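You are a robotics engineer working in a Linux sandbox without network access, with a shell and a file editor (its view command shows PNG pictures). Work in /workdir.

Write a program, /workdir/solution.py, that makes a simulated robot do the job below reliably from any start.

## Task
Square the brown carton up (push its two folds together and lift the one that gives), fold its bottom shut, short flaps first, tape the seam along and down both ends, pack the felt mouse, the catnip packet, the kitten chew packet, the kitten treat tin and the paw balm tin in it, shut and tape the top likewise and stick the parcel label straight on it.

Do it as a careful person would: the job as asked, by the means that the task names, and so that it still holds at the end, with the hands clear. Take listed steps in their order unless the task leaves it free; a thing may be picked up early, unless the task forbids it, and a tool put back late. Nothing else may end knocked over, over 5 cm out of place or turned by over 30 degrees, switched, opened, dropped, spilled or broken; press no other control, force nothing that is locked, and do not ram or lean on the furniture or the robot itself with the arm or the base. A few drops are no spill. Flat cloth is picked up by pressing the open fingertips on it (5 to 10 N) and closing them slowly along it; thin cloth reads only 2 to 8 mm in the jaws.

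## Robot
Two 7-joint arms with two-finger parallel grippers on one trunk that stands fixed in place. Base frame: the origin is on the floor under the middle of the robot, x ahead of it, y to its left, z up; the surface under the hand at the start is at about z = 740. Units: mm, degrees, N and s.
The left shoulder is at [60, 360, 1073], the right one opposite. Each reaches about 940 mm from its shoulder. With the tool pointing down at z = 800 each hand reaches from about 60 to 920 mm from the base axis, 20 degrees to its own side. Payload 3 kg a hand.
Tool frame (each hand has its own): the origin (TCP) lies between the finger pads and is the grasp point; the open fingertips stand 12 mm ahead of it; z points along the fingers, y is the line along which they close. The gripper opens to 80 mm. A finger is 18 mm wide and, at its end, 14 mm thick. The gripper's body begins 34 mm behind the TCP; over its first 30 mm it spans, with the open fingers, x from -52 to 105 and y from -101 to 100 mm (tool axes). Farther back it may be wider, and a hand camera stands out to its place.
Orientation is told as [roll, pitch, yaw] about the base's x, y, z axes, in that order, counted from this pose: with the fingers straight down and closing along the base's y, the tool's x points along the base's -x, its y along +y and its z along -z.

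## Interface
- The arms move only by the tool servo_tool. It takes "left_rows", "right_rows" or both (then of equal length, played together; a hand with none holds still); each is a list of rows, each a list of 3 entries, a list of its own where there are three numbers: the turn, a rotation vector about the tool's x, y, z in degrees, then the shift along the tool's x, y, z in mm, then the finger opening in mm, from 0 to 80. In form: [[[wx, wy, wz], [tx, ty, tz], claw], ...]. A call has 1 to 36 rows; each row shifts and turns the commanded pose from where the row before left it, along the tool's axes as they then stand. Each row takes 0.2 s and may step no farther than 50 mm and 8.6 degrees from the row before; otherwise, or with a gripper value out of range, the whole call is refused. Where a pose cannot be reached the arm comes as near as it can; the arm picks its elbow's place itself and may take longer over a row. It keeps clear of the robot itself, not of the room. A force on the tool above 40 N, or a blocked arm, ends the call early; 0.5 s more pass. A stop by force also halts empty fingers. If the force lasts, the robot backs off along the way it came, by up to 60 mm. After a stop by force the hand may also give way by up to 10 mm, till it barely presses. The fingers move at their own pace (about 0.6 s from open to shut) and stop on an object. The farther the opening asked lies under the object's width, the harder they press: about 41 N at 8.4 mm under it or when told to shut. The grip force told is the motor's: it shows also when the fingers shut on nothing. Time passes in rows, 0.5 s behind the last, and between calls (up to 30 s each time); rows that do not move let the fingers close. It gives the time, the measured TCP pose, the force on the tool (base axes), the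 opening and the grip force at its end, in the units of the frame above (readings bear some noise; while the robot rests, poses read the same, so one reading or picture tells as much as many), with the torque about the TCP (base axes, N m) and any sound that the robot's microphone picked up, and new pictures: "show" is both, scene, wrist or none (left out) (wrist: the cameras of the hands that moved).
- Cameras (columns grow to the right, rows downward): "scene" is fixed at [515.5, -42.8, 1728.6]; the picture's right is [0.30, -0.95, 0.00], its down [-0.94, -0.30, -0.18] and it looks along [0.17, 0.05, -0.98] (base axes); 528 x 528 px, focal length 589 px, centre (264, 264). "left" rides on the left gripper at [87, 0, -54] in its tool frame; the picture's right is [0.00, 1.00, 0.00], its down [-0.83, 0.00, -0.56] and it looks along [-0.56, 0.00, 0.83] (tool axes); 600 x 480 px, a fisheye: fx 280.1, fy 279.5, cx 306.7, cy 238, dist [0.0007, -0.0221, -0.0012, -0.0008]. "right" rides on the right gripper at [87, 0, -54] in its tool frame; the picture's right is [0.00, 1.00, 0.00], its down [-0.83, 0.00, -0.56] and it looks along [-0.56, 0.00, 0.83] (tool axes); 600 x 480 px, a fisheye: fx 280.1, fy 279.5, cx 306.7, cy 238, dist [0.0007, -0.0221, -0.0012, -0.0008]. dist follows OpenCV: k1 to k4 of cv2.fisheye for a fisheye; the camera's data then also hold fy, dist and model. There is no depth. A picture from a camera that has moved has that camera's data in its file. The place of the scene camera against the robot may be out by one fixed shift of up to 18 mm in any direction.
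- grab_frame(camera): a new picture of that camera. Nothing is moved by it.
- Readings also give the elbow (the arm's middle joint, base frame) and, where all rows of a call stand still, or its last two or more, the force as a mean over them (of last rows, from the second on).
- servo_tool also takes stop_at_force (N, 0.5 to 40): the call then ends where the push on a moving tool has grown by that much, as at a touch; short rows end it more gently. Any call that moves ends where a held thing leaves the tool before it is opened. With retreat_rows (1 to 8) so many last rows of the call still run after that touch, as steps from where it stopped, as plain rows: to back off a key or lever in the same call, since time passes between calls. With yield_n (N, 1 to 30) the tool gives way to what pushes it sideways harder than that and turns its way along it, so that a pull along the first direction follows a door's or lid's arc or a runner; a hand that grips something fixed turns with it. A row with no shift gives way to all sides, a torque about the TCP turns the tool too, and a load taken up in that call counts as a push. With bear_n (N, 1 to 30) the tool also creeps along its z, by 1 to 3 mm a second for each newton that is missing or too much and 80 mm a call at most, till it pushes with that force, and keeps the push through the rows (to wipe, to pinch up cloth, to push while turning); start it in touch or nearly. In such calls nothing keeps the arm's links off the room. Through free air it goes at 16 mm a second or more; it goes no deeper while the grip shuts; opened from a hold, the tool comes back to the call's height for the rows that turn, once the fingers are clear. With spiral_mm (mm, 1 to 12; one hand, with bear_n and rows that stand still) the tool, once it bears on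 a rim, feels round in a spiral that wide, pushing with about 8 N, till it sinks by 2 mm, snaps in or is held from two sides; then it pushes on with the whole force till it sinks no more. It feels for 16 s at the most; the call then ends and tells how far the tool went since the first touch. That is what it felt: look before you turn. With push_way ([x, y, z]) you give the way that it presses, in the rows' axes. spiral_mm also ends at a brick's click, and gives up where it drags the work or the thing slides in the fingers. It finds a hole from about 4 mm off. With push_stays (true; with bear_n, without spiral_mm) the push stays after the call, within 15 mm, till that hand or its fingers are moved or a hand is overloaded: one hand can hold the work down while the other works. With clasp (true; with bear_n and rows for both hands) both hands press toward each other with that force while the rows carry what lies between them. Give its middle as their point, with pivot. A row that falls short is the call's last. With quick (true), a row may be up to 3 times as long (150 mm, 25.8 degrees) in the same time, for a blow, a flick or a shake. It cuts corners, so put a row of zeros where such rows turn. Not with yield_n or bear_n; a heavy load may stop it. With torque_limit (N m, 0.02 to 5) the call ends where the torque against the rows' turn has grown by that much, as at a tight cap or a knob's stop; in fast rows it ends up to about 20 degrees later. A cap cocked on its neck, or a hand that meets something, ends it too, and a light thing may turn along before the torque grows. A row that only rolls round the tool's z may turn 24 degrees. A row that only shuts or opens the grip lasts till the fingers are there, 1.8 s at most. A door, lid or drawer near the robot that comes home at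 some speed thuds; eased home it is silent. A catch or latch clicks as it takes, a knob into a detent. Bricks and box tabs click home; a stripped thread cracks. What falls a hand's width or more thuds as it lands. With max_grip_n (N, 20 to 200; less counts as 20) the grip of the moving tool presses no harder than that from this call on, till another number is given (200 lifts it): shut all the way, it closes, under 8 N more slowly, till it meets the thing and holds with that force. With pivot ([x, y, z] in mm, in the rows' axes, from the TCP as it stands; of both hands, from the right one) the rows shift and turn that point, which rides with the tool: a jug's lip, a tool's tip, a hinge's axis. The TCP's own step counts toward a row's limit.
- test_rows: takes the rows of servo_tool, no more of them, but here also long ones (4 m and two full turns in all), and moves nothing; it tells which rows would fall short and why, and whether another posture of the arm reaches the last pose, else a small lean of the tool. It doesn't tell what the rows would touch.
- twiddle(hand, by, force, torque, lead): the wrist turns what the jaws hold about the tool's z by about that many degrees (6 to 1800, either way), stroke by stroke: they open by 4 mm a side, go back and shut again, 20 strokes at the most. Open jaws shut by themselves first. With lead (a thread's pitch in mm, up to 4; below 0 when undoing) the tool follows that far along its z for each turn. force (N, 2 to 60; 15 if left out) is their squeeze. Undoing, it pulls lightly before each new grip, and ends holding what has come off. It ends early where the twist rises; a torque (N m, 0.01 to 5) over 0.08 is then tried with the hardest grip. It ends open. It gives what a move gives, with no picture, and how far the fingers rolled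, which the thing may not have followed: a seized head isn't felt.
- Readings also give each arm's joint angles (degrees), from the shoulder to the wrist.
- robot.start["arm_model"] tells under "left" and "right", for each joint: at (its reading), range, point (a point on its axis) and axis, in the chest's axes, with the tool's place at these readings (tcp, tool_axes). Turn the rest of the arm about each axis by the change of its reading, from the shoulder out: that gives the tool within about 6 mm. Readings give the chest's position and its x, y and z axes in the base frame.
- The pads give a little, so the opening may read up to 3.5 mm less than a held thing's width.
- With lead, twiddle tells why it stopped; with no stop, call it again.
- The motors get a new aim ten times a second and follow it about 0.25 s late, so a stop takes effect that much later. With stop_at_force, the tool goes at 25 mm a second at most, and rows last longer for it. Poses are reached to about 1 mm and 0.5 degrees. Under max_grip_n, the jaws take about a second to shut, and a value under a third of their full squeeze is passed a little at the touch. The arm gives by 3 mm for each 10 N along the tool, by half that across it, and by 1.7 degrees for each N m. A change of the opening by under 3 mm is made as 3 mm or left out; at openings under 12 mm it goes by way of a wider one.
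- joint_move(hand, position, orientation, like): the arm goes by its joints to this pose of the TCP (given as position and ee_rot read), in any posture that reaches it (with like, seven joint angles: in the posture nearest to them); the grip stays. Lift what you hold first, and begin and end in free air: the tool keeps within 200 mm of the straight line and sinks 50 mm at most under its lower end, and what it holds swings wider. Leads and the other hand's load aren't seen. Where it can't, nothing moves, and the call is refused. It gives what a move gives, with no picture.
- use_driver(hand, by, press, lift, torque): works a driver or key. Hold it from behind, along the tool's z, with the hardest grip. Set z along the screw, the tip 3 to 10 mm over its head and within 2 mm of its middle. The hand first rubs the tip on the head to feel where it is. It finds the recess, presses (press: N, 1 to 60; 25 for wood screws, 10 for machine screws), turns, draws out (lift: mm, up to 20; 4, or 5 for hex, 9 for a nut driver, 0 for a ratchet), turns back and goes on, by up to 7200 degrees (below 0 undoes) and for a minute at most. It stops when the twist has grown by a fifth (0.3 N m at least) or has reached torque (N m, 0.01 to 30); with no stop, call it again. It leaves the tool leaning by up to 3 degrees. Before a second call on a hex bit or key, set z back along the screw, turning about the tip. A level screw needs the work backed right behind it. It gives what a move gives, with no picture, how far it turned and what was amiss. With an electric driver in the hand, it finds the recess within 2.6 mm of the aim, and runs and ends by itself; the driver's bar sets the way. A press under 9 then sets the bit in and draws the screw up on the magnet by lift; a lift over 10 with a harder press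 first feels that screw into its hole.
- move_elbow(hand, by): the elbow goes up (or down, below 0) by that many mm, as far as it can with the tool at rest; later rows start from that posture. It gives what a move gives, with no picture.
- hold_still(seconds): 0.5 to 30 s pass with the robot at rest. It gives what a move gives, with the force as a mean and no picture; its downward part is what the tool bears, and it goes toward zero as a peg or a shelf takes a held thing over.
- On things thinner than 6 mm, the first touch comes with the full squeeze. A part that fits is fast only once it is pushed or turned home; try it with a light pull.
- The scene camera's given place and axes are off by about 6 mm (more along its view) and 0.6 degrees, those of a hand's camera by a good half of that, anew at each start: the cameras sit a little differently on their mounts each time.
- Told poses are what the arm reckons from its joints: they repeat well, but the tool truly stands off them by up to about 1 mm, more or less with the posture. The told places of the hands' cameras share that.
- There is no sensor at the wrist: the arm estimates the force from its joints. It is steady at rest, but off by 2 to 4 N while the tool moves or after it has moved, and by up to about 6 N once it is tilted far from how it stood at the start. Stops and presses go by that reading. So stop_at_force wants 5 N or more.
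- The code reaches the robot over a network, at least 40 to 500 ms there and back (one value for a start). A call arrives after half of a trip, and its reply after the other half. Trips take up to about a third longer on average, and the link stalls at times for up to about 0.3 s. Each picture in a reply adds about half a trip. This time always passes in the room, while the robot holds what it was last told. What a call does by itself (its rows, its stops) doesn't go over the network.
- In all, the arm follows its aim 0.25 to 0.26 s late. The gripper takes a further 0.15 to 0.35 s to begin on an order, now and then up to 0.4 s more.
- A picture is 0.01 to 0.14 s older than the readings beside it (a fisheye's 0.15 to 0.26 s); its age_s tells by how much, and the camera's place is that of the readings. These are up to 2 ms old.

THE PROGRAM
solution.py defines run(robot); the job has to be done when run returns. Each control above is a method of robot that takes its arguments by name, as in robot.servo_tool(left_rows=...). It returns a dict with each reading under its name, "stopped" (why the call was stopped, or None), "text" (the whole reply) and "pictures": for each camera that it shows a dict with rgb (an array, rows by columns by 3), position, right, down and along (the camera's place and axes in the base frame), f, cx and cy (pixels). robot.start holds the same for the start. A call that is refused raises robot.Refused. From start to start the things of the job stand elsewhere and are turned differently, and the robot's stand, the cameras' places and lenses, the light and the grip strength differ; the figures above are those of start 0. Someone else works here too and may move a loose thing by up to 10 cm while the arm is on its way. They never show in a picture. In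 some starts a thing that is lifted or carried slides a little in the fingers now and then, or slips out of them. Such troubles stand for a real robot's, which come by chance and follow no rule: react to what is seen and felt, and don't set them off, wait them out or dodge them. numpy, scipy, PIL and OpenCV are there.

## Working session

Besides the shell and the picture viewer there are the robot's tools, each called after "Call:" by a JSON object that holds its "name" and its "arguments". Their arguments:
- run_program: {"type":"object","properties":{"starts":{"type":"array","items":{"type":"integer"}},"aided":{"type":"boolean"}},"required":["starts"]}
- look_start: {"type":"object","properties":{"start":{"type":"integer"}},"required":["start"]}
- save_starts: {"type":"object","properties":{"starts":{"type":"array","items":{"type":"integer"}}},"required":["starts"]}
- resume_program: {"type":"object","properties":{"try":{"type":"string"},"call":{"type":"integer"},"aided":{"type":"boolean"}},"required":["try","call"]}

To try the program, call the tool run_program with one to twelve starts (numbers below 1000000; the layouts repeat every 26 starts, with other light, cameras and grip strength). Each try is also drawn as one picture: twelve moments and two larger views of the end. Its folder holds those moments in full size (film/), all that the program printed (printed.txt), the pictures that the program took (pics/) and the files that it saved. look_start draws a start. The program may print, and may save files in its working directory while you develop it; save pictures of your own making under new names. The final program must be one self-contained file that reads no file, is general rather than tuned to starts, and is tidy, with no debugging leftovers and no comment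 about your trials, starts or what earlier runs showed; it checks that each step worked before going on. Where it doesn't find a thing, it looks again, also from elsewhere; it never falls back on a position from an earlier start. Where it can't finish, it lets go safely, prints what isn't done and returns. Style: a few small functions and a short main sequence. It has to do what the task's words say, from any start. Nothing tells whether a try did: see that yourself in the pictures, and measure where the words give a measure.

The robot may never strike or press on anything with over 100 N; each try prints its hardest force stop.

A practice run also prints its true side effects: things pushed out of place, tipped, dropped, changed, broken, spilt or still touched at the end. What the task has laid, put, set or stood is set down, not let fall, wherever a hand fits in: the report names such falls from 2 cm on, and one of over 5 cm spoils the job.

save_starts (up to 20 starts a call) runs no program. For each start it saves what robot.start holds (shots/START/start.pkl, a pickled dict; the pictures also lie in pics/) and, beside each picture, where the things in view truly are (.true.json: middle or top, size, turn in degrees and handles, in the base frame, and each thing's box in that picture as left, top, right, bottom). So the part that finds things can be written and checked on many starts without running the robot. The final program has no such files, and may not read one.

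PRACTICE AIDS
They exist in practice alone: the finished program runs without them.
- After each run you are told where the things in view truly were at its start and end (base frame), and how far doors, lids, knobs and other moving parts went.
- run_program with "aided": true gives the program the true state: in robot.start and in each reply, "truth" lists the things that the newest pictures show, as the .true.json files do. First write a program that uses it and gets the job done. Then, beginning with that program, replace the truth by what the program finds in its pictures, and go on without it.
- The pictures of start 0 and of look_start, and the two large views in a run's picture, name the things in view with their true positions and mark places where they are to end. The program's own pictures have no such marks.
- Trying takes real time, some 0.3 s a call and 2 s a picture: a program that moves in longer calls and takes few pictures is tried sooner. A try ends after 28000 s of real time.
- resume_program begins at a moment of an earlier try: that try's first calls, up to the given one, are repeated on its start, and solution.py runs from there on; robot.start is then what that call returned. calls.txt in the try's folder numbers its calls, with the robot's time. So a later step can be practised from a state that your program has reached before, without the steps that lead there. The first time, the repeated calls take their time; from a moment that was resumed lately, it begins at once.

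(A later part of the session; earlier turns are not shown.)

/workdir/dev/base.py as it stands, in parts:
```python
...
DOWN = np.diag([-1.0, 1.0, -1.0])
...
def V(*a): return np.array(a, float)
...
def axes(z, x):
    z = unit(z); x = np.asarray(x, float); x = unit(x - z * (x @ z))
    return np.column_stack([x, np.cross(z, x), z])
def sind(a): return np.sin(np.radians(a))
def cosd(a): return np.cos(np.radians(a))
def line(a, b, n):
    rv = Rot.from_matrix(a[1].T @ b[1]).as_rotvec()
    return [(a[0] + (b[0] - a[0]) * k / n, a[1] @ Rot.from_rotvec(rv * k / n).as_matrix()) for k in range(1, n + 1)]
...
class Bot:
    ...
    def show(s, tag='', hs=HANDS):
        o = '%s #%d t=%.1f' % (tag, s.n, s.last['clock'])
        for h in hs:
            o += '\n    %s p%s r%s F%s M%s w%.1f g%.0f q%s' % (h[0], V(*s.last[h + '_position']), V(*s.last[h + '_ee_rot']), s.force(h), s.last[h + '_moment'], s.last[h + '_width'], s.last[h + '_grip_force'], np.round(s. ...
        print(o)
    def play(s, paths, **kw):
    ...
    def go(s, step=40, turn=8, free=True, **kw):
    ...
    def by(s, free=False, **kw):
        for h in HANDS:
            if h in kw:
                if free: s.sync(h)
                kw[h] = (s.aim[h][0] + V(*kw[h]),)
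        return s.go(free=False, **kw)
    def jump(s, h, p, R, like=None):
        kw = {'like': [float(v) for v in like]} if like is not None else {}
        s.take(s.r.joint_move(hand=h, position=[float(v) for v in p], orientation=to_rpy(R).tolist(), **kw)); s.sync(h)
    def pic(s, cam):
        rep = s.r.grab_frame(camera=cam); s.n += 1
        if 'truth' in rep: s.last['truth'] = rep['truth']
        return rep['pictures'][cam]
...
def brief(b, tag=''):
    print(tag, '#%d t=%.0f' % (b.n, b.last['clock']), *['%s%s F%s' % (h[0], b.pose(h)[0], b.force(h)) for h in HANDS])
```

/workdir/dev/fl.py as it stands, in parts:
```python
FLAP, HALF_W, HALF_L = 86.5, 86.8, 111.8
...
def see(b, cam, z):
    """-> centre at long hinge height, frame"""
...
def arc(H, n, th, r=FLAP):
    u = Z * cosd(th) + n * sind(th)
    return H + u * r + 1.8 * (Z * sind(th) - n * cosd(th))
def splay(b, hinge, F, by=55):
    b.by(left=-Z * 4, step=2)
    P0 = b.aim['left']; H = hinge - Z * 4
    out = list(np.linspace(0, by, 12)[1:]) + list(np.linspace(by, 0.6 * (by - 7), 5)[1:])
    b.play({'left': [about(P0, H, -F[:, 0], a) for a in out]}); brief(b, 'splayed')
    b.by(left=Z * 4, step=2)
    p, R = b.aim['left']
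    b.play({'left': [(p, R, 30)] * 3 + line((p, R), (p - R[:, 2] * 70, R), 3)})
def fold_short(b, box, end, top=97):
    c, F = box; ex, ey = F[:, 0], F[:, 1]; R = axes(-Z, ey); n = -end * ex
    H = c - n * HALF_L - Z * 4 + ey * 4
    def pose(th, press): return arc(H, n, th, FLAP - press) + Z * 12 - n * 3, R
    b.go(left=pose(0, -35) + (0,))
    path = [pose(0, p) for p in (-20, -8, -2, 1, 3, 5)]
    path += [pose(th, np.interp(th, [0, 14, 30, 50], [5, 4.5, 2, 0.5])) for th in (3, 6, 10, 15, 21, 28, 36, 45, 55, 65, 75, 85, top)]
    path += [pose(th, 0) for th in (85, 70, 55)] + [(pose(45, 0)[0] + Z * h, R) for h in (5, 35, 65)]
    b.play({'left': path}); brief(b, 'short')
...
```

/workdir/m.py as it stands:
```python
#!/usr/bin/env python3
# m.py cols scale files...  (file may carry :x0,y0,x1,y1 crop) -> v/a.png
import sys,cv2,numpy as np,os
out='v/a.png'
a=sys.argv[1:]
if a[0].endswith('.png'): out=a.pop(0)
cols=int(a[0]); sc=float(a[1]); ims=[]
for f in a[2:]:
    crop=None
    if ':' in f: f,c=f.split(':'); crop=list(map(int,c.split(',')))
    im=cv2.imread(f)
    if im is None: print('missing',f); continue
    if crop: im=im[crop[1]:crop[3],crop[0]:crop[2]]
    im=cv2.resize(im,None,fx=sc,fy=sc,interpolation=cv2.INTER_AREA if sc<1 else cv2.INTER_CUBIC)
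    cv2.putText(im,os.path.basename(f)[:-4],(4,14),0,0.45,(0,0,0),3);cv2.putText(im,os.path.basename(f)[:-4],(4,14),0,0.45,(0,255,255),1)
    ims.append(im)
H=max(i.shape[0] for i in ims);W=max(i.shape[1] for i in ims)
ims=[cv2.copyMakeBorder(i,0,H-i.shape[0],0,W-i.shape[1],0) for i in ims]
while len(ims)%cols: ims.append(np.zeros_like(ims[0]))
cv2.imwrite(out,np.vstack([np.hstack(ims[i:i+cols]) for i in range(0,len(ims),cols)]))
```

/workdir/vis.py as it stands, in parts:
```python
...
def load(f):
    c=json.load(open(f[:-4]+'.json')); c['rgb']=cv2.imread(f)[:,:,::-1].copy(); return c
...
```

Call:
{"name": "resume_program", "arguments": {"try": "016_start104", "call": 25, "aided": true}}

```text
start 104: the program ran to its end; ended at 136 s after 32 calls; force stops 1, the hardest at 49 N; side effects: gift left bottom is still touched; gift back bottom is still touched; picture: runs/019_start104/film.png
truly, at the start (base frame, mm): brown carton middle [666.0, -18.0, 742.0], turned -90.0 degrees; felt mouse middle [661.0, 173.0, 762.0], turned 0.0 degrees; brown carton inside top [627.0, -18.0, 828.0], turned -90.0 degrees; catnip packet middle [836.0, 313.0, 766.0], turned -88.0 degrees; kitten chew packet middle [752.0, 315.0, 767.0], turned -93.0 degrees; kitten treat tin middle [836.0, 193.0, 771.0], turned -90.0 degrees; paw balm tin middle [756.0, 215.0, 764.0], turned -90.0 degrees; parcel label middle [583.0, 297.0, 825.0], turned -90.0 degrees; label feeder middle [609.0, 297.0, 787.0], turned -90.0 degrees; goods board middle [700.0, 255.0, 745.0], turned -90.0 degrees; brown carton back bottom flap middle [576.0, -188.0, 752.0], turned to 0.0 degrees (shut 90.0, open 0.0); brown carton front bottom flap middle [577.0, -18.0, 742.0],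 turned to 0.0 degrees (shut 90.0, open 0.0); brown carton left bottom flap middle [581.0, 7.0, 749.0], turned to 0.0 degrees (shut 90.0, open 0.0); brown carton back wall middle [665.0, -188.0, 752.0], turned to 178.0 degrees (shut 90.0, open 0.0); brown carton left wall middle [666.0, 7.0, 749.0], turned to 2.0 degrees (shut 90.0, open 0.0); tea towel middle [450.0, 702.0, 882.0], its own corners [[283.0, 815.0, 880.0], [285.0, 811.0, 882.0], [292.0, 812.0, 883.0], [296.0, 812.0, 886.0]], 27% lying open
truly, at the end (base frame, mm): brown carton middle [626.0, -83.0, 871.0], turned 16.0 degrees; felt mouse middle [661.0, 173.0, 762.0], turned 0.0 degrees; catnip packet middle [836.0, 313.0, 766.0], turned -88.0 degrees; kitten chew packet middle [752.0, 315.0, 767.0], turned -93.0 degrees; kitten treat tin middle [836.0, 193.0, 771.0], turned -90.0 degrees; paw balm tin middle [756.0, 215.0, 764.0], turned -90.0 degrees; parcel label middle [583.0, 297.0, 825.0], turned -90.0 degrees; brown carton back bottom flap middle [582.0, 89.0, 960.0], turned to -5.2 degrees (shut 90.0, open 0.0); brown carton left bottom flap middle [529.0, -21.0, 940.0], turned to 50.8 degrees (shut 90.0, open 0.0); brown carton back wall middle [583.0, 85.0, 871.0], turned to 91.5 degrees (shut 90.0, open 0.0); brown carton left wall middle [497.0, -29.0, 871.0], turned to 88.5 degrees (shut 90.0, open 0.0); brown carton right bottom flap middle [680.0, 23.0, 941.0], turned to 49.3 degrees (shut 90.0, open 0.0); brown carton front bottom flap middle [625.0, -82.0, 960.0], turned to 1.9 degrees (shut 90.0, open 0.0); brown carton back top flap middle [582.0, 89.0, 783.0], turned to -5.6 degrees (shut 90.0, open 0.0); brown carton left top flap middle [497.0, -29.0, 786.0], turned to 0.1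 degrees (shut 90.0, open 0.0); brown carton right wall middle [712.0, 31.0, 871.0], turned to 88.5 degrees (shut 90.0, open 0.0)
truly, parts that move: brown carton back bottom flap turns from 90 (shut) to 0 (open) degrees: 0 at the start, -30.1 to 3.3 on the way, -5.2 at the end; brown carton front bottom flap turns from 90 (shut) to 0 (open) degrees: 0 at the start, -1.5 to 15.3 on the way, 1.9 at the end; brown carton left bottom flap turns from 90 (shut) to 0 (open) degrees: 0 at the start, 0 to 88.2 on the way, 50.8 at the end; brown carton back wall turns from 90 (shut) to 0 (open) degrees: 178 at the start, 90.2 to 178 on the way, 91.5 at the end; brown carton left wall turns from 90 (shut) to 0 (open) degrees: 2 at the start, 2 to 89.8 on the way, 88.5 at the end; brown carton right bottom flap turns from 90 (shut) to 0 (open) degrees: -0 at the start, -0 to 89 on the way, 49.3 at the end; brown carton right wall turns from 90 (shut) to 0 (open) degrees: 81.2 at the start, 79.3 to 89.8 on the way, 88.5 at the end; brown carton right top flap turns from 90 (shut) to 0 (open) degrees: -0 at the start, -0 to -0 on the way, -0 at the end
 [79.3]
short #9 t=94 l[ 526.4  -21.8 1051.1] F[-1.8 -1.8 -1.6] r[ 600.9 -329.9 1100. ] F[-1.2  0.3  0.8]
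 TRUE BBF:-22 BW:93 C[573, -111, 871] y-3 t90 FBF:-2 LBF:46 LTF:0 LW:87 RBF:-0 RW:87
    box [581.5 -24.5 871. ] -3.0 [87.2]
short #12 t=103 l[ 636.8  -23.4 1051.3] F[-0.1 -0.6 -2.6] r[ 601.  -329.9 1100. ] F[-1.2  0.7  1.1]
 TRUE BBF:-22 BW:93 C[570, -114, 871] y-3 t90 FBF:-1 LBF:46 LW:87 RBF:46 RTF:0 RW:87
    box [579.  -27.5 871. ] -3.0 [87.0]
hold #15 t=109 l[580.6 -13.7 930.2] F[ 0.1 -1.5  8.3] r[ 641.6 -159.9 1006.3] F[1.2 0.8 1. ]
 TRUE BBF:-26 BW:92 C[586, -117, 871] y-5 t90 FBF:-1 LBF:87 LTF:0 LW:88 RBF:88 RW:88
    box [596.5 -31.  871. ] -5.0 [87.7]
N30 #18 t=114 l[580.6 -12.  929. ] F[0.4 2.  6.4] r[ 645.7 -101.6  978.7] F[ 1.2 -4.7  4.3]
 TRUE BBF:-22 BW:92 C[601, -104, 871] y3 t90 FBF:15 LBF:88 LTF:0 LW:88 RBF:89 RW:88
    box [599.5 -17.5 871. ] 3.0 [87.7]
 #19 t=113.9
    l p[580.6 -12.  929. ] r[  0.    0.  -92.8] F[0.4 2.  6.4] M[0.36, 0.0, 0.2] w80.0 g0 q[ 59.  27. -25. 106.  15.  50. -67.]
    r p[ 645.7 -101.6  978.7] r[  0.2 -60.1  87.1] F[ 1.2 -4.7  4.3] M[-0.39, -0.04, 0.22] w0.0 g17 q[  -3.   22.   17.  114.   72.   55. -126.]
 TRUE BBF:-22 BW:90 C[600, -87, 871] y3 t90 FBF:3 FTF:-0 LBF:48 LW:90 RBF:50 RW:90
    box [596.   0. 871.] 3.0 [89.6]
N90 #22 t=121 l[ 514.2   73.3 1066.8] F[-0.3 -2.5 -1. ] r[646.9 -64.3 931.1] F[0.4 0.2 2.6]
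N90 #23 t=122 l[ 514.2   72.9 1066.9] F[-0.2 -2.2 -1.2] r[646.9 -64.1 928.6] F[ 0.2 -1.6  3.5]
 TRUE BBF:-22 C[603, -52, 871] y8 t90 FBF:2 FTF:-1 LBF:48 LW:89 RBF:49 RTF:-0 RW:89
    box [592.5  34.5 871. ] 8.0 [88.9]
   #27 NOTE stopped in row 14 (left hand): the force on the tool passed its limit at 49 N (the readings are from after the stop); the commanded pose is now the measured one
S90 #27 t=130 l[527.2  53.9 979.3] F[-4.2  6.9  5. ] r[657.1 -84.6 931.6] F[ 2.5 -5.8  3.1]
S90 #28 t=132 l[527.6  54.1 977.2] F[-3.5  4.8  5. ] r[656.3 -83.3 931.2] F[ 3.  -4.8  3.5]
 TRUE BBF:3 BW:90 C[623, -73, 871] y14 t90 FBF:3 FTF:1 LBF:49 LW:90 RBF:49 RTF:-0 RW:90
    box [602.5  11.  871. ] 14.0 [89.7]
 TRUE BBF:-5 BW:92 C[626, -83, 871] y16 t90 FBF:2 FTF:1 LBF:51 LTF:0 LW:88 RBF:49 RW:88
    box [604.5   1.  871. ] 16.0 [88.5]
 #32 t=135.6
    l p[527.5  52.7 974.6] r[2.1 0.  9.5] F[-2.1  0.1 -1.7] M[0.03, -0.14, 0.1] w49.9 g0 q[ 69.  11. -36. 122.   7.  51.  38.]
    r p[ 678.  -250.3 1068.8] r[  0.2 -35.3  86.5] F[0.6 1.9 0.7] M[-0.28, -0.07, -0.07] w0.0 g17 q[  -2.   13.    4.  106.   39.   64. -103.]
```

```bash
cd /workdir && cat runs/019_start104/printed.txt | head -12; cat runs/019_start104/calls.txt | tail -34; ls runs/019_start104/pics
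```

```text
splayed #3 t=79 l[596.2  91.  973.9] F[ 1.3 -1.   9.2] r[ 600.4 -329.8 1100.1] F[-1.4  1.1  1.4]
 TRUE BBF:-22 BW:101 C[566, -112, 871] y0 t90 FBF:0 LBF:0 LTF:0 LW:79 RBF:-0 RW:79
    box [581.5 -26.5 871. ] 0.0 [79.3]
short #9 t=94 l[ 526.4  -21.8 1051.1] F[-1.8 -1.8 -1.6] r[ 600.9 -329.9 1100. ] F[-1.2  0.3  0.8]
 TRUE BBF:-22 BW:93 C[573, -111, 871] y-3 t90 FBF:-2 LBF:46 LTF:0 LW:87 RBF:-0 RW:87
    box [581.5 -24.5 871. ] -3.0 [87.2]
short #12 t=103 l[ 636.8  -23.4 1051.3] F[-0.1 -0.6 -2.6] r[ 601.  -329.9 1100. ] F[-1.2  0.7  1.1]
 TRUE BBF:-22 BW:93 C[570, -114, 871] y-3 t90 FBF:-1 LBF:46 LW:87 RBF:46 RTF:0 RW:87
    box [579.  -27.5 871. ] -3.0 [87.0]
hold #15 t=109 l[580.6 -13.7 930.2] F[ 0.1 -1.5  8.3] r[ 641.6 -159.9 1006.3] F[1.2 0.8 1. ]
 TRUE BBF:-26 BW:92 C[586, -117, 871] y-5 t90 FBF:-1 LBF:87 LTF:0 LW:88 RBF:88 RW:88
    box [596.5 -31.  871. ] -5.0 [87.7]
24 69.1 s servo_tool
25 71.2 s servo_tool
26 73.4 s servo_tool
27 74.8 s servo_tool
28 78.8 s servo_tool
29 80.2 s servo_tool
30 83.3 s servo_tool
31 86.7 s servo_tool
32 87.1 s grab_frame
33 88.6 s servo_tool
34 94.5 s servo_tool
35 95.0 s grab_frame
36 97.1 s servo_tool
37 103.1 s servo_tool
38 103.5 s grab_frame
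39 106.4 s servo_tool
40 109.4 s servo_tool
41 109.9 s grab_frame
42 111.6 s servo_tool
43 113.9 s servo_tool
44 114.3 s grab_frame
45 116.9 s servo_tool
46 117.3 s grab_frame
47 120.9 s servo_tool
48 122.0 s servo_tool
49 122.5 s grab_frame
50 124.2 s servo_tool
51 126.0 s servo_tool
52 129.6 s servo_tool
53 131.5 s servo_tool
54 131.9 s grab_frame
55 133.6 s servo_tool
56 135.6 s servo_tool
57 136.0 s grab_frame
039_scene.json
039_scene.png
048_left.json
048_left.png
052_left.json
052_left.png
056_left.json
056_left.png
060_right.json
060_right.png
063_right.json
063_right.png
066_left.json
066_left.png
069_left.json
069_left.png
076_left.json
076_left.png
079_right.json
079_right.png
```

View /workdir/runs/019_start104/film.png

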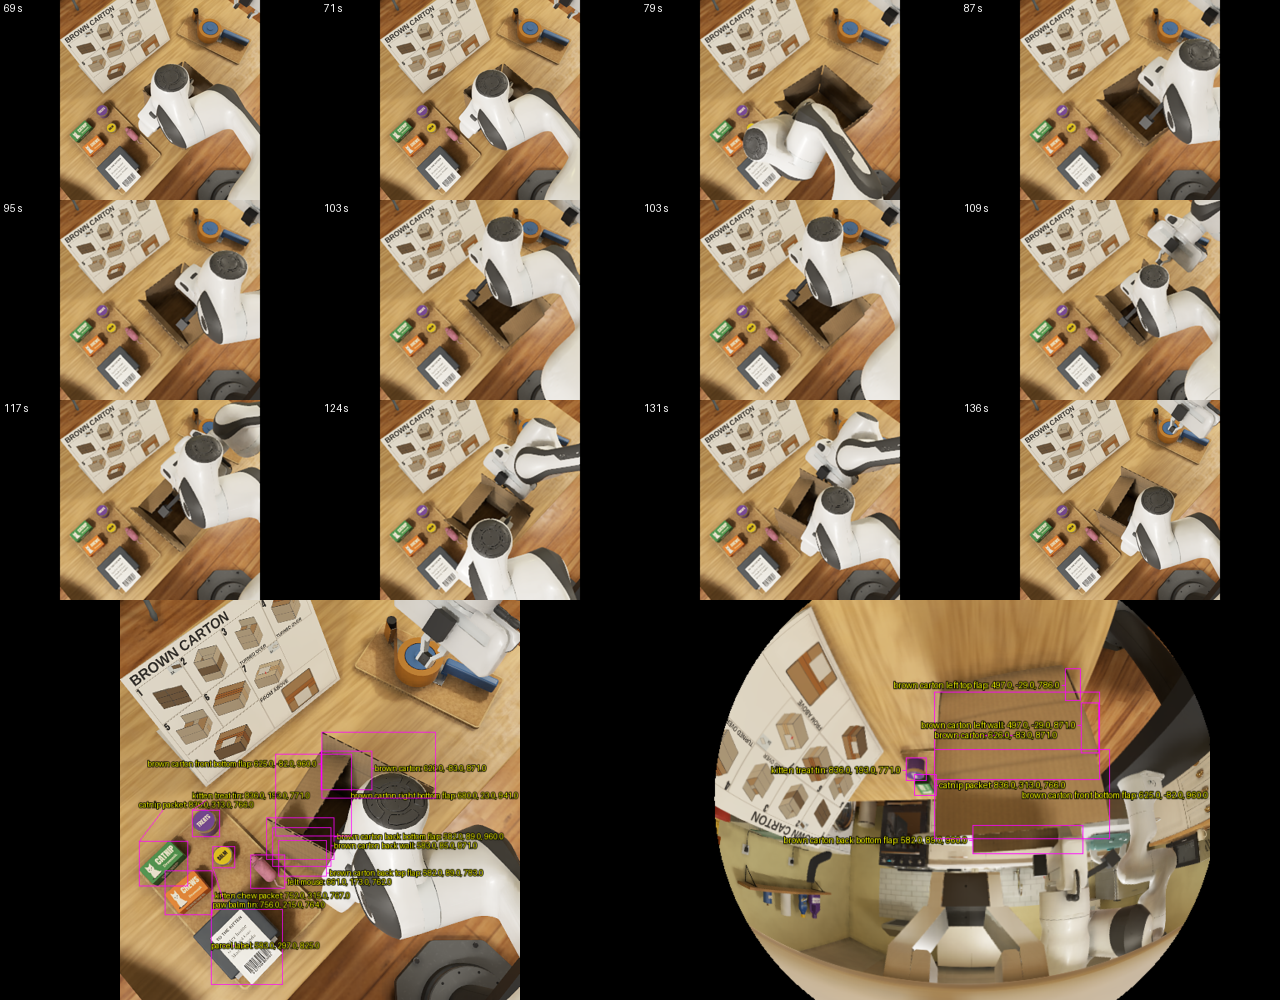

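```bash
cd /workdir
python3 - <<'EOF'
s=open('/workdir/dev/fl.py').read()
i=s.index('def fold_short')
s=s[:i]+'''def roll(top):
    """(angle, press) along a press-and-roll fold"""
    return [(0, p) for p in (-20, -8, -2, 1, 3, 5)] + [(th, np.interp(th, [0, 14, 30, 50], [5, 4.5, 2, 0.5])) for th in (3, 6, 10, 15, 21, 28, 35, 45, 55, 65, 75, 85, 95, 104, 112) if th <= top]
def fold_short(b, box, end, top=112):
    c, F = box; ex, ey = F[:, 0], F[:, 1]; R = axes(-Z, ey); n = -end * ex
    H = c - n * HALF_L - Z * 4 + ey * 4
    def pose(th, press): return arc(H, n, th, FLAP - press) + Z * (12 + max(0, 15 * np.tan(np.radians(th - 90)) if th > 90 else 0)) - n * 3, R
    b.go(left=pose(0, -35) + (0,))
    b.play({'left': [pose(*k) for k in roll(top)]}); brief(b, 'short'); see(b, 'left', 0)
    b.play({'left': [pose(th, 0) for th in (95, 78, 62)] + [(pose(55, 0)[0] + Z * h, R) for h in (5, 40, 75)]})
def shut(b, box, z):
    for end in (-1, 1):
        fold_short(b, box, end); box = see(b, 'left', z) or box
    c, F = box; ex, ey = F[:, 0], F[:, 1]; R = axes(-Z, ey)
    hold = c + ey * 14 + Z * (12 - 2.2 - 2)
    def push(th, press):
        dip = max(0, th - 35); Q = axes(ey * cosd(dip) - Z * sind(dip), Z)
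        return arc(c - ey * HALF_W + ex * 45, ey, th, FLAP - press) + Q[:, 0] * 9, Q
    b.go(left=(hold + Z * 80, R, 80), right=push(0, -40) + (0,))
    b.play({'left': [(hold + Z * h, R, np.interp(h, [0, 12, 40], [62, 64, 80])) for h in np.linspace(80, 0, 11)[1:]]}); brief(b, 'hold'); box = see(b, 'left', z) or box
    c, F = box; ex, ey = F[:, 0], F[:, 1]
    b.play({'right': [push(*k) for k in roll(35)]}); brief(b, 'N35'); see(b, 'left', z); b.show()
    b.play({'left': [(b.aim['left'][0] + Z * h + ey * d, R) for h, d in ((10, 0), (25, 3), (45, 8), (70, 15), (100, 25), (130, 40))]}); see(b, 'left', z)
    b.play({'right': [push(th, 0.5) for th in np.linspace(35, 80, 7)[1:]], 'left': line(b.aim['left'], (c + V(-65, 100, 170), DOWN), 12)}); brief(b, 'N80'); see(b, 'left', z)
    def press(th):
        Q = axes(ey * sind(35) - Z * cosd(35), Z)
        return arc(c - ey * HALF_W + ex * 70, ey, th, 55) - Q @ V(-9, 0, 12), Q
    b.play({'right': [push(th, 0) for th in (72, 64, 56, 48)] + line(push(48, 0), press(30), 6)[:0] + [(push(48, 0)[0] + V(0, -12, 14), push(48, 0)[1])]}); box = see(b, 'left', z) or box
    c, F = box; ex, ey = F[:, 0], F[:, 1]
    b.go(right=(press(35)[0] + Z * 25 - ey * 25, press(35)[1]))
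    b.play({'right': [press(th) for th in (25, 35, 45, 55, 65, 75, 83, 88, 91, 94)]}); brief(b, 'N90'); box = see(b, 'left', z) or box
    c, F = box; ex, ey = F[:, 0], F[:, 1]; R = axes(-Z, -ex)
    H = c + ey * HALF_W - ex * 65
    def pose(th):
        p = arc(H, -ey, th, 62) if th > 0 else H + Z * 62 + ey * (1.8 - FLAP * sind(th))
        return p - ey * 25 + Z * 12, R
    b.go(left=(pose(-45)[0] + Z * 45, R, 50))
    b.go(left=pose(-45), step=15)
    b.play({'left': [pose(th) for th in np.linspace(-45, 90, 19)[1:]]}); brief(b, 'S90')
    b.by(left=-Z * 4, step=2); brief(b, 'S90'); see(b, 'left', z)
    b.by(right=Z * 40 - ey * 20, step=20); b.by(right=Z * 100 - ey * 150); see(b, 'right', z); b.show()
'''
open('/workdir/dev/fl.py','w').write(s)
EOF
cat > dev/e1.py <<'EOF'
def run(robot):
    b = Bot(robot); b.claw = {'left': 0, 'right': 0}
    b.jump('right', V(620, -260, 1080), axes(Y, Z), like=[-3, 22, 17, 114, 80, 75, 54]); b.show()
    splay(b, V(595, 56.5, 916.5), np.eye(3), 65)
    b.go(left=((520, -20, 1100), axes(-Z, Y), 0))
    box = see(b, 'left', 916.5)
    shut(b, box, 916.5)
EOF
cat dev/base.py dev/sq.py dev/fl.py dev/e1.py > solution.py
```

```text
(no output)
```

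Call:
{"name": "resume_program", "arguments": {"try": "016_start104", "call": 25, "aided": true}}

```text
start 104: the program ran to its end; ended at 152 s after 39 calls; force stops 0; side effects: gift back bottom is still touched; gift front bottom is still touched; picture: runs/020_start104/film.png
truly, at the start (base frame, mm): brown carton middle [666.0, -18.0, 742.0], turned -90.0 degrees; felt mouse middle [661.0, 173.0, 762.0], turned 0.0 degrees; brown carton inside top [627.0, -18.0, 828.0], turned -90.0 degrees; catnip packet middle [836.0, 313.0, 766.0], turned -88.0 degrees; kitten chew packet middle [752.0, 315.0, 767.0], turned -93.0 degrees; kitten treat tin middle [836.0, 193.0, 771.0], turned -90.0 degrees; paw balm tin middle [756.0, 215.0, 764.0], turned -90.0 degrees; parcel label middle [583.0, 297.0, 825.0], turned -90.0 degrees; label feeder middle [609.0, 297.0, 787.0], turned -90.0 degrees; goods board middle [700.0, 255.0, 745.0], turned -90.0 degrees; brown carton back bottom flap middle [576.0, -188.0, 752.0], turned to 0.0 degrees (shut 90.0, open 0.0); brown carton front bottom flap middle [577.0, -18.0, 742.0], turned to 0.0 degrees (shut 90.0, open 0.0); brown carton left bottom flap middle [581.0, 7.0, 749.0], turned to 0.0 degrees (shut 90.0, open 0.0); brown carton back wall middle [665.0, -188.0, 752.0], turned to 178.0 degrees (shut 90.0, open 0.0); brown carton left wall middle [666.0, 7.0, 749.0], turned to 2.0 degrees (shut 90.0, open 0.0); tea towel middle [450.0, 702.0, 882.0], its own corners [[283.0, 815.0, 880.0], [285.0, 811.0, 882.0], [292.0, 812.0, 883.0], [296.0, 812.0, 886.0]], 27% lying open
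truly, at the end (base frame, mm): brown carton middle [574.0, -121.0, 871.0], turned -3.0 degrees; felt mouse middle [661.0, 173.0, 762.0], turned 0.0 degrees; brown carton inside top [579.0, -35.0, 911.0], turned -3.0 degrees; catnip packet middle [836.0, 313.0, 766.0], turned -88.0 degrees; kitten chew packet middle [752.0, 315.0, 767.0], turned -93.0 degrees; kitten treat tin middle [836.0, 193.0, 771.0], turned -90.0 degrees; paw balm tin middle [756.0, 215.0, 764.0], turned -90.0 degrees; parcel label middle [583.0, 297.0, 825.0], turned -90.0 degrees; brown carton left bottom flap middle [513.0, -33.0, 914.0], turned to 89.3 degrees (shut 90.0, open 0.0); brown carton back bottom flap middle [588.0, 11.0, 933.0], turned to 68.6 degrees (shut 90.0, open 0.0); brown carton front bottom flap middle [576.0, -80.0, 930.0], turned to 72.5 degrees (shut 90.0, open 0.0); brown carton left wall middle [470.0, -29.0, 871.0], turned to 87.8 degrees (shut 90.0, open 0.0); brown carton back wall middle [590.0, 52.0, 871.0], turned to 92.2 degrees (shut 90.0, open 0.0); brown carton right bottom flap middle [650.0, -37.0, 914.0], turned to 89.2 degrees (shut 90.0, open 0.0); brown carton left top flap middle [470.0, -29.0, 787.0], turned to 0.0 degrees (shut 90.0, open 0.0); brown carton right wall middle [693.0, -41.0, 871.0], turned to 87.8 degrees (shut 90.0, open 0.0)
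truly, parts that move: brown carton back bottom flap turns from 90 (shut) to 0 (open) degrees: 0 at the start, -37.6 to 69.3 on the way, 68.6 at the end; brown carton front bottom flap turns from 90 (shut) to 0 (open) degrees: 0 at the start, -1.5 to 90.2 on the way, 72.5 at the end; brown carton left bottom flap turns from 90 (shut) to 0 (open) degrees: 0 at the start, 0 to 112 on the way, 89.3 at the end; brown carton back wall turns from 90 (shut) to 0 (open) degrees: 178 at the start, 91.9 to 178 on the way, 92.2 at the end; brown carton left wall turns from 90 (shut) to 0 (open) degrees: 2 at the start, 2 to 88.1 on the way, 87.8 at the end; brown carton right bottom flap turns from 90 (shut) to 0 (open) degrees: -0 at the start, -0 to 111 on the way, 89.2 at the end; brown carton right wall turns from 90 (shut) to 0 (open) degrees: 81.2 at the start, 79.2 to 88.1 on the way, 87.8 at the end; brown carton right top flap turns from 90 (shut) to 0 (open) degrees: -0 at the start, -0 to -0 on the way, -0 at the end
88
    box [581.5 -27.5 871. ] -3.0 [87.6]
short #14 t=107 l[614.4 -25.3 902.1] F[-2.7 -3.6  3.8] r[ 619.9 -259.9 1080. ] F[0.6 0.5 0.3]
 TRUE BBF:-30 BW:92 C[573, -117, 871] y-4 t90 FBF:-2 LBF:76 LW:88 RBF:111 RTF:-0 RW:88
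    box [581.  -30.5 871. ] -4.0 [88.1]
 TRUE BBF:-28 BW:92 C[573, -117, 871] y-4 t90 FBF:-2 LBF:59 LW:88 RBF:59 RTF:-0 RW:88
    box [581.  -30.5 871. ] -4.0 [88.1]
hold #19 t=117 l[582.6 -16.6 925.2] F[-2.3  1.1  1.9] r[ 619.6 -121.7 1052.3] F[0.6 0.6 1.1]
 TRUE BBF:-28 BW:92 C[573, -117, 871] y-4 t90 FBF:-2 FTF:2 LBF:92 LW:88 RBF:92 RW:88
    box [581.  -30.5 871. ] -4.0 [88.1]
N35 #21 t=121 l[582.8 -16.2 925.4] F[-1.8  1.1  2. ] r[622.9 -72.7 998.7] F[-1.4  0.3  8.6]
 TRUE BBF:-28 BW:92 C[573, -116, 871] y-4 t90 FBF:33 FTF:1 LBF:92 LW:88 RBF:92 RW:88
    box [581.  -29.5 871. ] -4.0 [88.1]
 #22 t=120.9
    l p[582.8 -16.2 925.4] r[  0.1   0.2 -93.8] F[-1.8  1.1  2. ] M[-0.09, 0.03, 0.15] w61.1 g0 q[ 56.  28. -22. 105.  13.  50. -66.]
    r p[622.9 -72.7 998.7] r[161.6  89.9  67.6] F[-1.4  0.3  8.6] M[-0.43, -0.04, -0.04] w0.0 g17 q[ -6.  26.  17. 118.  97.  76.  35.]
 TRUE BBF:-28 BW:92 C[573, -116, 871] y-4 t90 FBF:33 FTF:1 LBF:88 LW:88 RBF:83 RW:88
    box [581.5 -29.5 871. ] -4.0 [88.1]
N80 #25 t=128 l[ 515.8   69.8 1086.3] F[-0.4 -2.6 -1.8] r[626.7 -28.5 940.9] F[-1.1 -0.5  5.2]
 TRUE BBF:-28 BW:92 C[574, -119, 871] y-3 t90 FBF:77 LBF:89 LW:88 RBF:88 RTF:-0 RW:88
    box [582.  -32.5 871. ] -3.0 [87.7]
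 TRUE BBF:-28 BW:92 C[573, -120, 871] y-4 t90 FBF:39 LBF:89 LW:88 RBF:84 RTF:-0 RW:88
    box [581.5 -33.5 871. ] -4.0 [87.8]
N90 #30 t=136 l[ 515.8   69.8 1086. ] F[-1.2 -1.  -0.8] r[649.7 -69.1 933.6] F[0.7 0.8 9.3]
 TRUE BBF:-28 BW:92 C[573, -119, 871] y-3 t90 FBF:90 FTF:1 LBF:90 RBF:90 RTF:-0 RW:88
    box [581.5 -32.5 871. ] -3.0 [87.7]
S90 #34 t=144 l[516.3 -24.1 956.5] F[0.5 0.2 3.7] r[650.  -70.7 933.9] F[-1.2 -2.   9.6]
S90 #35 t=146 l[516.2 -25.2 952.7] F[-1.6 -0.5  5. ] r[650.  -70.2 933.9] F[0.3 0.3 9.3]
 TRUE BBF:69 BW:92 C[574, -120, 871] y-3 t90 FBF:90 LBF:90 LW:88 RBF:90 RTF:-0 RW:88
    box [582.  -33.5 871. ] -3.0 [87.7]
 TRUE BBF:69 BW:92 C[574, -121, 871] y-3 t90 FBF:72 LBF:89 LTF:0 LW:88 RBF:89 RW:88
    box [582.  -34.5 871. ] -3.0 [87.8]
 #39 t=150.8
    l p[516.5 -25.3 953.1] r[ 0.1 -0.3 -3.3] F[ 0.4 -1.1  5.5] M[0.22, 0.2, 0.19] w49.9 g1 q[ 66.  18. -28. 115.  11.  49.  30.]
    r p[ 641.4 -239.  1069.8] r[  0.   35.2 -93.7] F[1.1 0.9 2.5] M[-0.51, 0.1, 0.01] w0.0 g16 q[  0.   7.   3. 114.  40.  61.  76.]
```

```bash
cd /workdir && cat runs/020_start104/printed.txt
```

```text
solution.py:203: UserWarning: Gimbal lock detected. Setting third angle to zero since it is not possible to uniquely determine all angles.
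  b.jump('right', V(620, -260, 1080), axes(Y, Z), like=[-3, 22, 17, 114, 80, 75, 54]); b.show()
 #1 t=76.0
    l p[594.9  56.7 985.4] r[-0.1 -0.4 -0.1] F[-3.4 -1.7  6.6] M[0.21, -0.06, 0.23] w3.4 g21 q[ 69.  22. -43. 110.  18.  55.  18.]
    r p[ 619.7 -259.8 1080.3] r[-167.    90.   103.1] F[0.3 0.3 3.4] M[-0.67, -0.1, 0.01] w49.9 g0 q[-19.  18.   8. 116.  80.  97.  46.]
splayed #3 t=81 l[595.8  97.1 969.3] F[0.7 0.6 7.2] r[ 619.9 -259.9 1079.9] F[0.3 0.2 0.2]
 TRUE BBF:-28 BW:101 C[566, -113, 871] y0 t90 FBF:0 LBF:0 LTF:0 LW:79 RBF:-0 RW:79
    box [581.5 -27.5 871. ] 0.0 [79.2]
short #9 t=96 l[546.8 -23.2 901.7] F[ 1.2 -2.5  3.7] r[ 620.1 -259.9 1079.9] F[-0.7  1.3  1.4]
 TRUE BBF:-28 BW:92 C[573, -114, 871] y-3 t90 FBF:-2 FTF:0 LBF:112 LTF:0 LW:88 RW:88
    box [581.5 -27.5 871. ] -3.0 [87.7]
 TRUE BBF:-28 BW:92 C[573, -114, 871] y-3 t90 FBF:-2 LBF:59 LTF:0 LW:88 RBF:-0 RW:88
    box [581.5 -27.5 871. ] -3.0 [87.6]
short #14 t=107 l[614.4 -25.3 902.1] F[-2.7 -3.6  3.8] r[ 619.9 -259.9 1080. ] F[0.6 0.5 0.3]
 TRUE BBF:-30 BW:92 C[573, -117, 871] y-4 t90 FBF:-2 LBF:76 LW:88 RBF:111 RTF:-0 RW:88
    box [581.  -30.5 871. ] -4.0 [88.1]
 TRUE BBF:-28 BW:92 C[573, -117, 871] y-4 t90 FBF:-2 LBF:59 LW:88 RBF:59 RTF:-0 RW:88
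    box [581.  -30.5 871. ] -4.0 [88.1]
hold #19 t=117 l[582.6 -16.6 925.2] F[-2.3  1.1  1.9] r[ 619.6 -121.7 1052.3] F[0.6 0.6 1.1]
 TRUE BBF:-28 BW:92 C[573, -117, 871] y-4 t90 FBF:-2 FTF:2 LBF:92 LW:88 RBF:92 RW:88
    box [581.  -30.5 871. ] -4.0 [88.1]
N35 #21 t=121 l[582.8 -16.2 925.4] F[-1.8  1.1  2. ] r[622.9 -72.7 998.7] F[-1.4  0.3  8.6]
 TRUE BBF:-28 BW:92 C[573, -116, 871] y-4 t90 FBF:33 FTF:1 LBF:92 LW:88 RBF:92 RW:88
    box [581.  -29.5 871. ] -4.0 [88.1]
 #22 t=120.9
    l p[582.8 -16.2 925.4] r[  0.1   0.2 -93.8] F[-1.8  1.1  2. ] M[-0.09, 0.03, 0.15] w61.1 g0 q[ 56.  28. -22. 105.  13.  50. -66.]
    r p[622.9 -72.7 998.7] r[161.6  89.9  67.6] F[-1.4  0.3  8.6] M[-0.43, -0.04, -0.04] w0.0 g17 q[ -6.  26.  17. 118.  97.  76.  35.]
 TRUE BBF:-28 BW:92 C[573, -116, 871] y-4 t90 FBF:33 FTF:1 LBF:88 LW:88 RBF:83 RW:88
    box [581.5 -29.5 871. ] -4.0 [88.1]
N80 #25 t=128 l[ 515.8   69.8 1086.3] F[-0.4 -2.6 -1.8] r[626.7 -28.5 940.9] F[-1.1 -0.5  5.2]
 TRUE BBF:-28 BW:92 C[574, -119, 871] y-3 t90 FBF:77 LBF:89 LW:88 RBF:88 RTF:-0 RW:88
    box [582.  -32.5 871. ] -3.0 [87.7]
 TRUE BBF:-28 BW:92 C[573, -120, 871] y-4 t90 FBF:39 LBF:89 LW:88 RBF:84 RTF:-0 RW:88
    box [581.5 -33.5 871. ] -4.0 [87.8]
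N90 #30 t=136 l[ 515.8   69.8 1086. ] F[-1.2 -1.  -0.8] r[649.7 -69.1 933.6] F[0.7 0.8 9.3]
 TRUE BBF:-28 BW:92 C[573, -119, 871] y-3 t90 FBF:90 FTF:1 LBF:90 RBF:90 RTF:-0 RW:88
    box [581.5 -32.5 871. ] -3.0 [87.7]
S90 #34 t=144 l[516.3 -24.1 956.5] F[0.5 0.2 3.7] r[650.  -70.7 933.9] F[-1.2 -2.   9.6]
S90 #35 t=146 l[516.2 -25.2 952.7] F[-1.6 -0.5  5. ] r[650.  -70.2 933.9] F[0.3 0.3 9.3]
 TRUE BBF:69 BW:92 C[574, -120, 871] y-3 t90 FBF:90 LBF:90 LW:88 RBF:90 RTF:-0 RW:88
    box [582.  -33.5 871. ] -3.0 [87.7]
 TRUE BBF:69 BW:92 C[574, -121, 871] y-3 t90 FBF:72 LBF:89 LTF:0 LW:88 RBF:89 RW:88
    box [582.  -34.5 871. ] -3.0 [87.8]
 #39 t=150.8
    l p[516.5 -25.3 953.1] r[ 0.1 -0.3 -3.3] F[ 0.4 -1.1  5.5] M[0.22, 0.2, 0.19] w49.9 g1 q[ 66.  18. -28. 115.  11.  49.  30.]
    r p[ 641.4 -239.  1069.8] r[  0.   35.2 -93.7] F[1.1 0.9 2.5] M[-0.51, 0.1, 0.01] w0.0 g16 q[  0.   7.   3. 114.  40.  61.  76.]
```

```bash
cd /workdir && tail -12 runs/020_start104/calls.txt; cat > dev/e1.py <<'EOF'
def run(robot):
    b = Bot(robot); b.claw = {'left': 50, 'right': 0}
    print(robot.start['text']); print(robot.start['stopped'])
    b.pic('scene'); b.pic('left'); b.pic('right')
EOF
cat dev/base.py dev/sq.py dev/fl.py dev/e1.py > solution.py
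```

```text
53 130.7 s grab_frame
54 133.2 s servo_tool
55 136.1 s servo_tool
56 136.5 s grab_frame
57 138.5 s servo_tool
58 140.3 s servo_tool
59 144.4 s servo_tool
60 145.8 s servo_tool
61 146.3 s grab_frame
62 148.0 s servo_tool
63 150.8 s servo_tool
64 151.2 s grab_frame
```

Call:
{"name": "resume_program", "arguments": {"try": "020_start104", "call": 59, "aided": true}}

```text
start 104: the program ran to its end; ended at 147 s after 3 calls; force stops 0; side effects: gift back bottom is still touched; gift front bottom is still touched; picture: runs/021_start104/film.png
truly, at the start (base frame, mm): brown carton middle [666.0, -18.0, 742.0], turned -90.0 degrees; felt mouse middle [661.0, 173.0, 762.0], turned 0.0 degrees; brown carton inside top [627.0, -18.0, 828.0], turned -90.0 degrees; catnip packet middle [836.0, 313.0, 766.0], turned -88.0 degrees; kitten chew packet middle [752.0, 315.0, 767.0], turned -93.0 degrees; kitten treat tin middle [836.0, 193.0, 771.0], turned -90.0 degrees; paw balm tin middle [756.0, 215.0, 764.0], turned -90.0 degrees; parcel label middle [583.0, 297.0, 825.0], turned -90.0 degrees; label feeder middle [609.0, 297.0, 787.0], turned -90.0 degrees; goods board middle [700.0, 255.0, 745.0], turned -90.0 degrees; brown carton back bottom flap middle [576.0, -188.0, 752.0], turned to 0.0 degrees (shut 90.0, open 0.0); brown carton front bottom flap middle [577.0, -18.0, 742.0], turned to 0.0 degrees (shut 90.0, open 0.0); brown carton left bottom flap middle [581.0, 7.0, 749.0], turned to 0.0 degrees (shut 90.0, open 0.0); brown carton back wall middle [665.0, -188.0, 752.0], turned to 178.0 degrees (shut 90.0, open 0.0); brown carton left wall middle [666.0, 7.0, 749.0], turned to 2.0 degrees (shut 90.0, open 0.0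); tea towel middle [450.0, 702.0, 882.0], its own corners [[283.0, 815.0, 880.0], [285.0, 811.0, 882.0], [292.0, 812.0, 883.0], [296.0, 812.0, 886.0]], 27% lying open
truly, at the end (base frame, mm): brown carton middle [574.0, -121.0, 871.0], turned -3.0 degrees; felt mouse middle [661.0, 173.0, 762.0], turned 0.0 degrees; brown carton inside top [579.0, -34.0, 911.0], turned -3.0 degrees; catnip packet middle [836.0, 313.0, 766.0], turned -88.0 degrees; kitten chew packet middle [752.0, 315.0, 767.0], turned -93.0 degrees; kitten treat tin middle [836.0, 193.0, 771.0], turned -90.0 degrees; paw balm tin middle [756.0, 215.0, 764.0], turned -90.0 degrees; parcel label middle [583.0, 297.0, 825.0], turned -90.0 degrees; brown carton right bottom flap middle [651.0, -36.0, 913.0], turned to 89.8 degrees (shut 90.0, open 0.0); brown carton left bottom flap middle [513.0, -32.0, 913.0], turned to 89.8 degrees (shut 90.0, open 0.0); brown carton front bottom flap middle [576.0, -77.0, 917.0], turned to 90.1 degrees (shut 90.0, open 0.0); brown carton right wall middle [694.0, -40.0, 871.0], turned to 87.7 degrees (shut 90.0, open 0.0); brown carton back bottom flap middle [588.0, 13.0, 935.0], turned to 65.5 degrees (shut 90.0, open 0.0); brown carton left wall middle [470.0, -28.0, 871.0], turned to 87.7 degrees (shut 90.0, open 0.0); brown carton back wall middle [590.0, 52.0, 871.0], turned to 92.3 degrees (shut 90.0, open 0.0); brown carton right top flap middle [694.0, -40.0, 787.0], turned to -0.0 degrees (shut 90.0, open 0.0)
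truly, parts that move: brown carton back bottom flap turns from 90 (shut) to 0 (open) degrees: 0 at the start, -37.6 to 65.5 on the way, 65.5 at the end; brown carton front bottom flap turns from 90 (shut) to 0 (open) degrees: 0 at the start, -1.5 to 90.2 on the way, 90.1 at the end; brown carton left bottom flap turns from 90 (shut) to 0 (open) degrees: 0 at the start, 0 to 112 on the way, 89.8 at the end; brown carton back wall turns from 90 (shut) to 0 (open) degrees: 178 at the start, 91.9 to 178 on the way, 92.3 at the end; brown carton left wall turns from 90 (shut) to 0 (open) degrees: 2 at the start, 2 to 88.1 on the way, 87.7 at the end; brown carton right bottom flap turns from 90 (shut) to 0 (open) degrees: -0 at the start, -0 to 111 on the way, 89.8 at the end; brown carton right wall turns from 90 (shut) to 0 (open) degrees: 81.2 at the start, 79.2 to 88.1 on the way, 87.7 at the end; brown carton back top flap turns from 90 (shut) to 0 (open) degrees: -0 at the start, -1.2 to 1.6 on the way, 1.1 at the end
clock: 144.4
left_position: [516.0, -24.2, 956.5]
left_ee_rot: [0.3, -0.2, -3.2]
left_wrist_force: [0.5, 0.2, 3.7]
left_moment: [0.33, 0.12, 0.21]
left_width: 50.2
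left_grip_force: 1.0
left_joint angles: [66.6, 17.8, -27.8, 115.2, 10.3, 49.4, 30.0]
left_elbow: [160.9, 222.8, 1352.0]
left hand out of reach, approached as far as the arm can: row 16 (row 16: the arm would meet the other arm; short by 8.0 mm and 0.0 degrees)
right_position: [649.9, -70.5, 933.9]
right_ee_rot: [0.2, 35.2, -93.7]
right_wrist_force: [-1.2, -2.0, 9.6]
right_moment: [-0.33, 0.08, 0.09]
right_width: 0.0
right_grip_force: 16.5
right_joint angles: [11.2, 24.3, 11.1, 111.5, 46.9, 38.5, 78.4]
right_elbow: [257.1, -305.0, 1328.2]
left joints allow a turn about the tool's z of: [250.0, -20.0]
chest position: [-0.2, -0.1, 1073.0]
chest axes: [[1.0, 0.0, 0.0003], [0.0, 1.0, 0.0], [-0.0003, 0.0, 1.0]]
stops so far: 1, the hardest at 47 N
None
```

```bash
cd /workdir && python3 - <<'EOF'
import json,glob
for s in (0,1,2,3,104):
  for c in ('right','scene','left'):
    d=json.load(open(f'shots/{s}/pics/000_{c}.true.json'))
    d=d if isinstance(d,list) else d['things']
    for e in d:
        if 'gun' in e['name'] or 'tape' in e['name']: print(s,c,e)
EOF
./m.py 3 1 shots/0/pics/000_right.png shots/104/pics/000_right.png shots/1/pics/000_right.png; ls runs/003_start0/pics runs/004_start0/pics
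```

```text
0 right {'name': 'blue tape gun', 'centre': [740.0, -451.0, 779.0], 'size': [307.0, 125.0, 58.0], 'yaw': 16.0, 'tilt': 0, 'foot_top_z': [750.0, 808.0], 'handles': [[655.0, -493.0, 779.0]], 'box': [78, 114, 214, 328]}
0 scene {'name': 'blue tape gun', 'centre': [740.0, -451.0, 779.0], 'size': [307.0, 125.0, 58.0], 'yaw': 16.0, 'tilt': 0, 'foot_top_z': [750.0, 808.0], 'handles': [[655.0, -493.0, 779.0]]}
0 left {'name': 'blue tape gun', 'centre': [740.0, -451.0, 779.0], 'size': [307.0, 125.0, 58.0], 'yaw': 16.0, 'tilt': 0, 'foot_top_z': [750.0, 808.0], 'handles': [[655.0, -493.0, 779.0]], 'box': [2, 233, 50, 324]}
1 right {'name': 'blue tape gun', 'centre': [687.0, -361.0, 779.0], 'size': [307.0, 125.0, 58.0], 'yaw': 4.0, 'tilt': 0, 'foot_top_z': [750.0, 808.0], 'handles': [[595.0, -385.0, 779.0]], 'box': [117, 114, 220, 303]}
1 scene {'name': 'blue tape gun', 'centre': [687.0, -361.0, 779.0], 'size': [307.0, 125.0, 58.0], 'yaw': 4.0, 'tilt': 0, 'foot_top_z': [750.0, 808.0], 'handles': [[595.0, -385.0, 779.0]], 'box': [262, 122, 401, 173]}
1 left {'name': 'blue tape gun', 'centre': [687.0, -361.0, 779.0], 'size': [307.0, 125.0, 58.0], 'yaw': 4.0, 'tilt': 0, 'foot_top_z': [750.0, 808.0], 'handles': [[595.0, -385.0, 779.0]], 'box': [11, 209, 70, 320]}
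runs/003_start0/pics:
000_left.json
000_left.png
000_right.json
000_right.png
000_scene.json
000_scene.png
001_left.json
001_left.png
001_right.json
001_right.png
001_scene.json
001_scene.png
002_left.json
002_left.png
002_right.json
002_right.png
003_left.json
003_left.png
003_right.json
003_right.png
006_left.json
006_left.png
006_right.json
006_right.png
009_left.json
009_left.png
009_right.json
009_right.png
010_left.json
010_left.png
012_left.json
012_left.png

runs/004_start0/pics:
000_left.json
000_left.png
000_right.json
000_right.png
000_scene.json
000_scene.png
002_right.json
002_right.png
003_right.json
003_right.png
005_right.json
005_right.png
006_right.json
006_right.png
007_right.json
007_right.png
008_right.json
008_right.png
010_right.json
010_right.png
011_right.json
011_right.png
015_right.json
015_right.png
018_right.json
018_right.png
020_right.json
020_right.png
```

View /workdir/v/a.png

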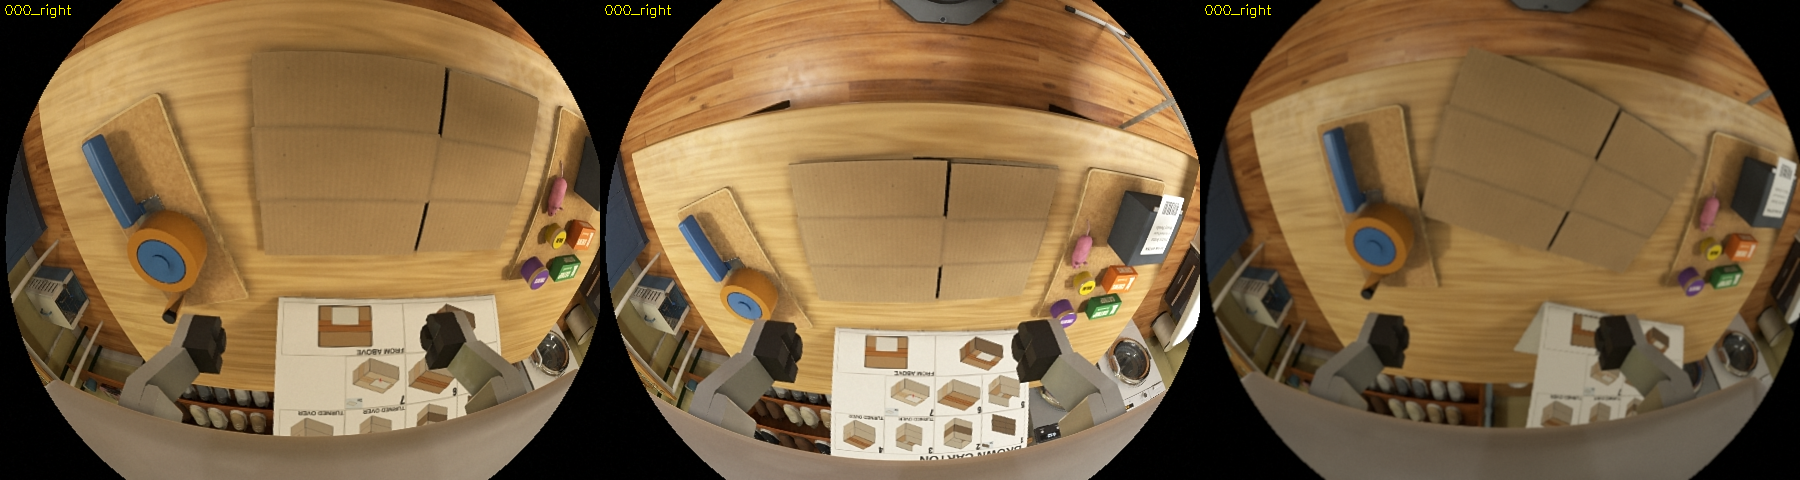

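```bash
cd /workdir && P=runs/004_start0/pics; ./m.py 3 1 $P/005_right.png $P/007_right.png $P/010_right.png $P/015_right.png $P/018_right.png $P/020_right.png
```

```text
(no output)
```

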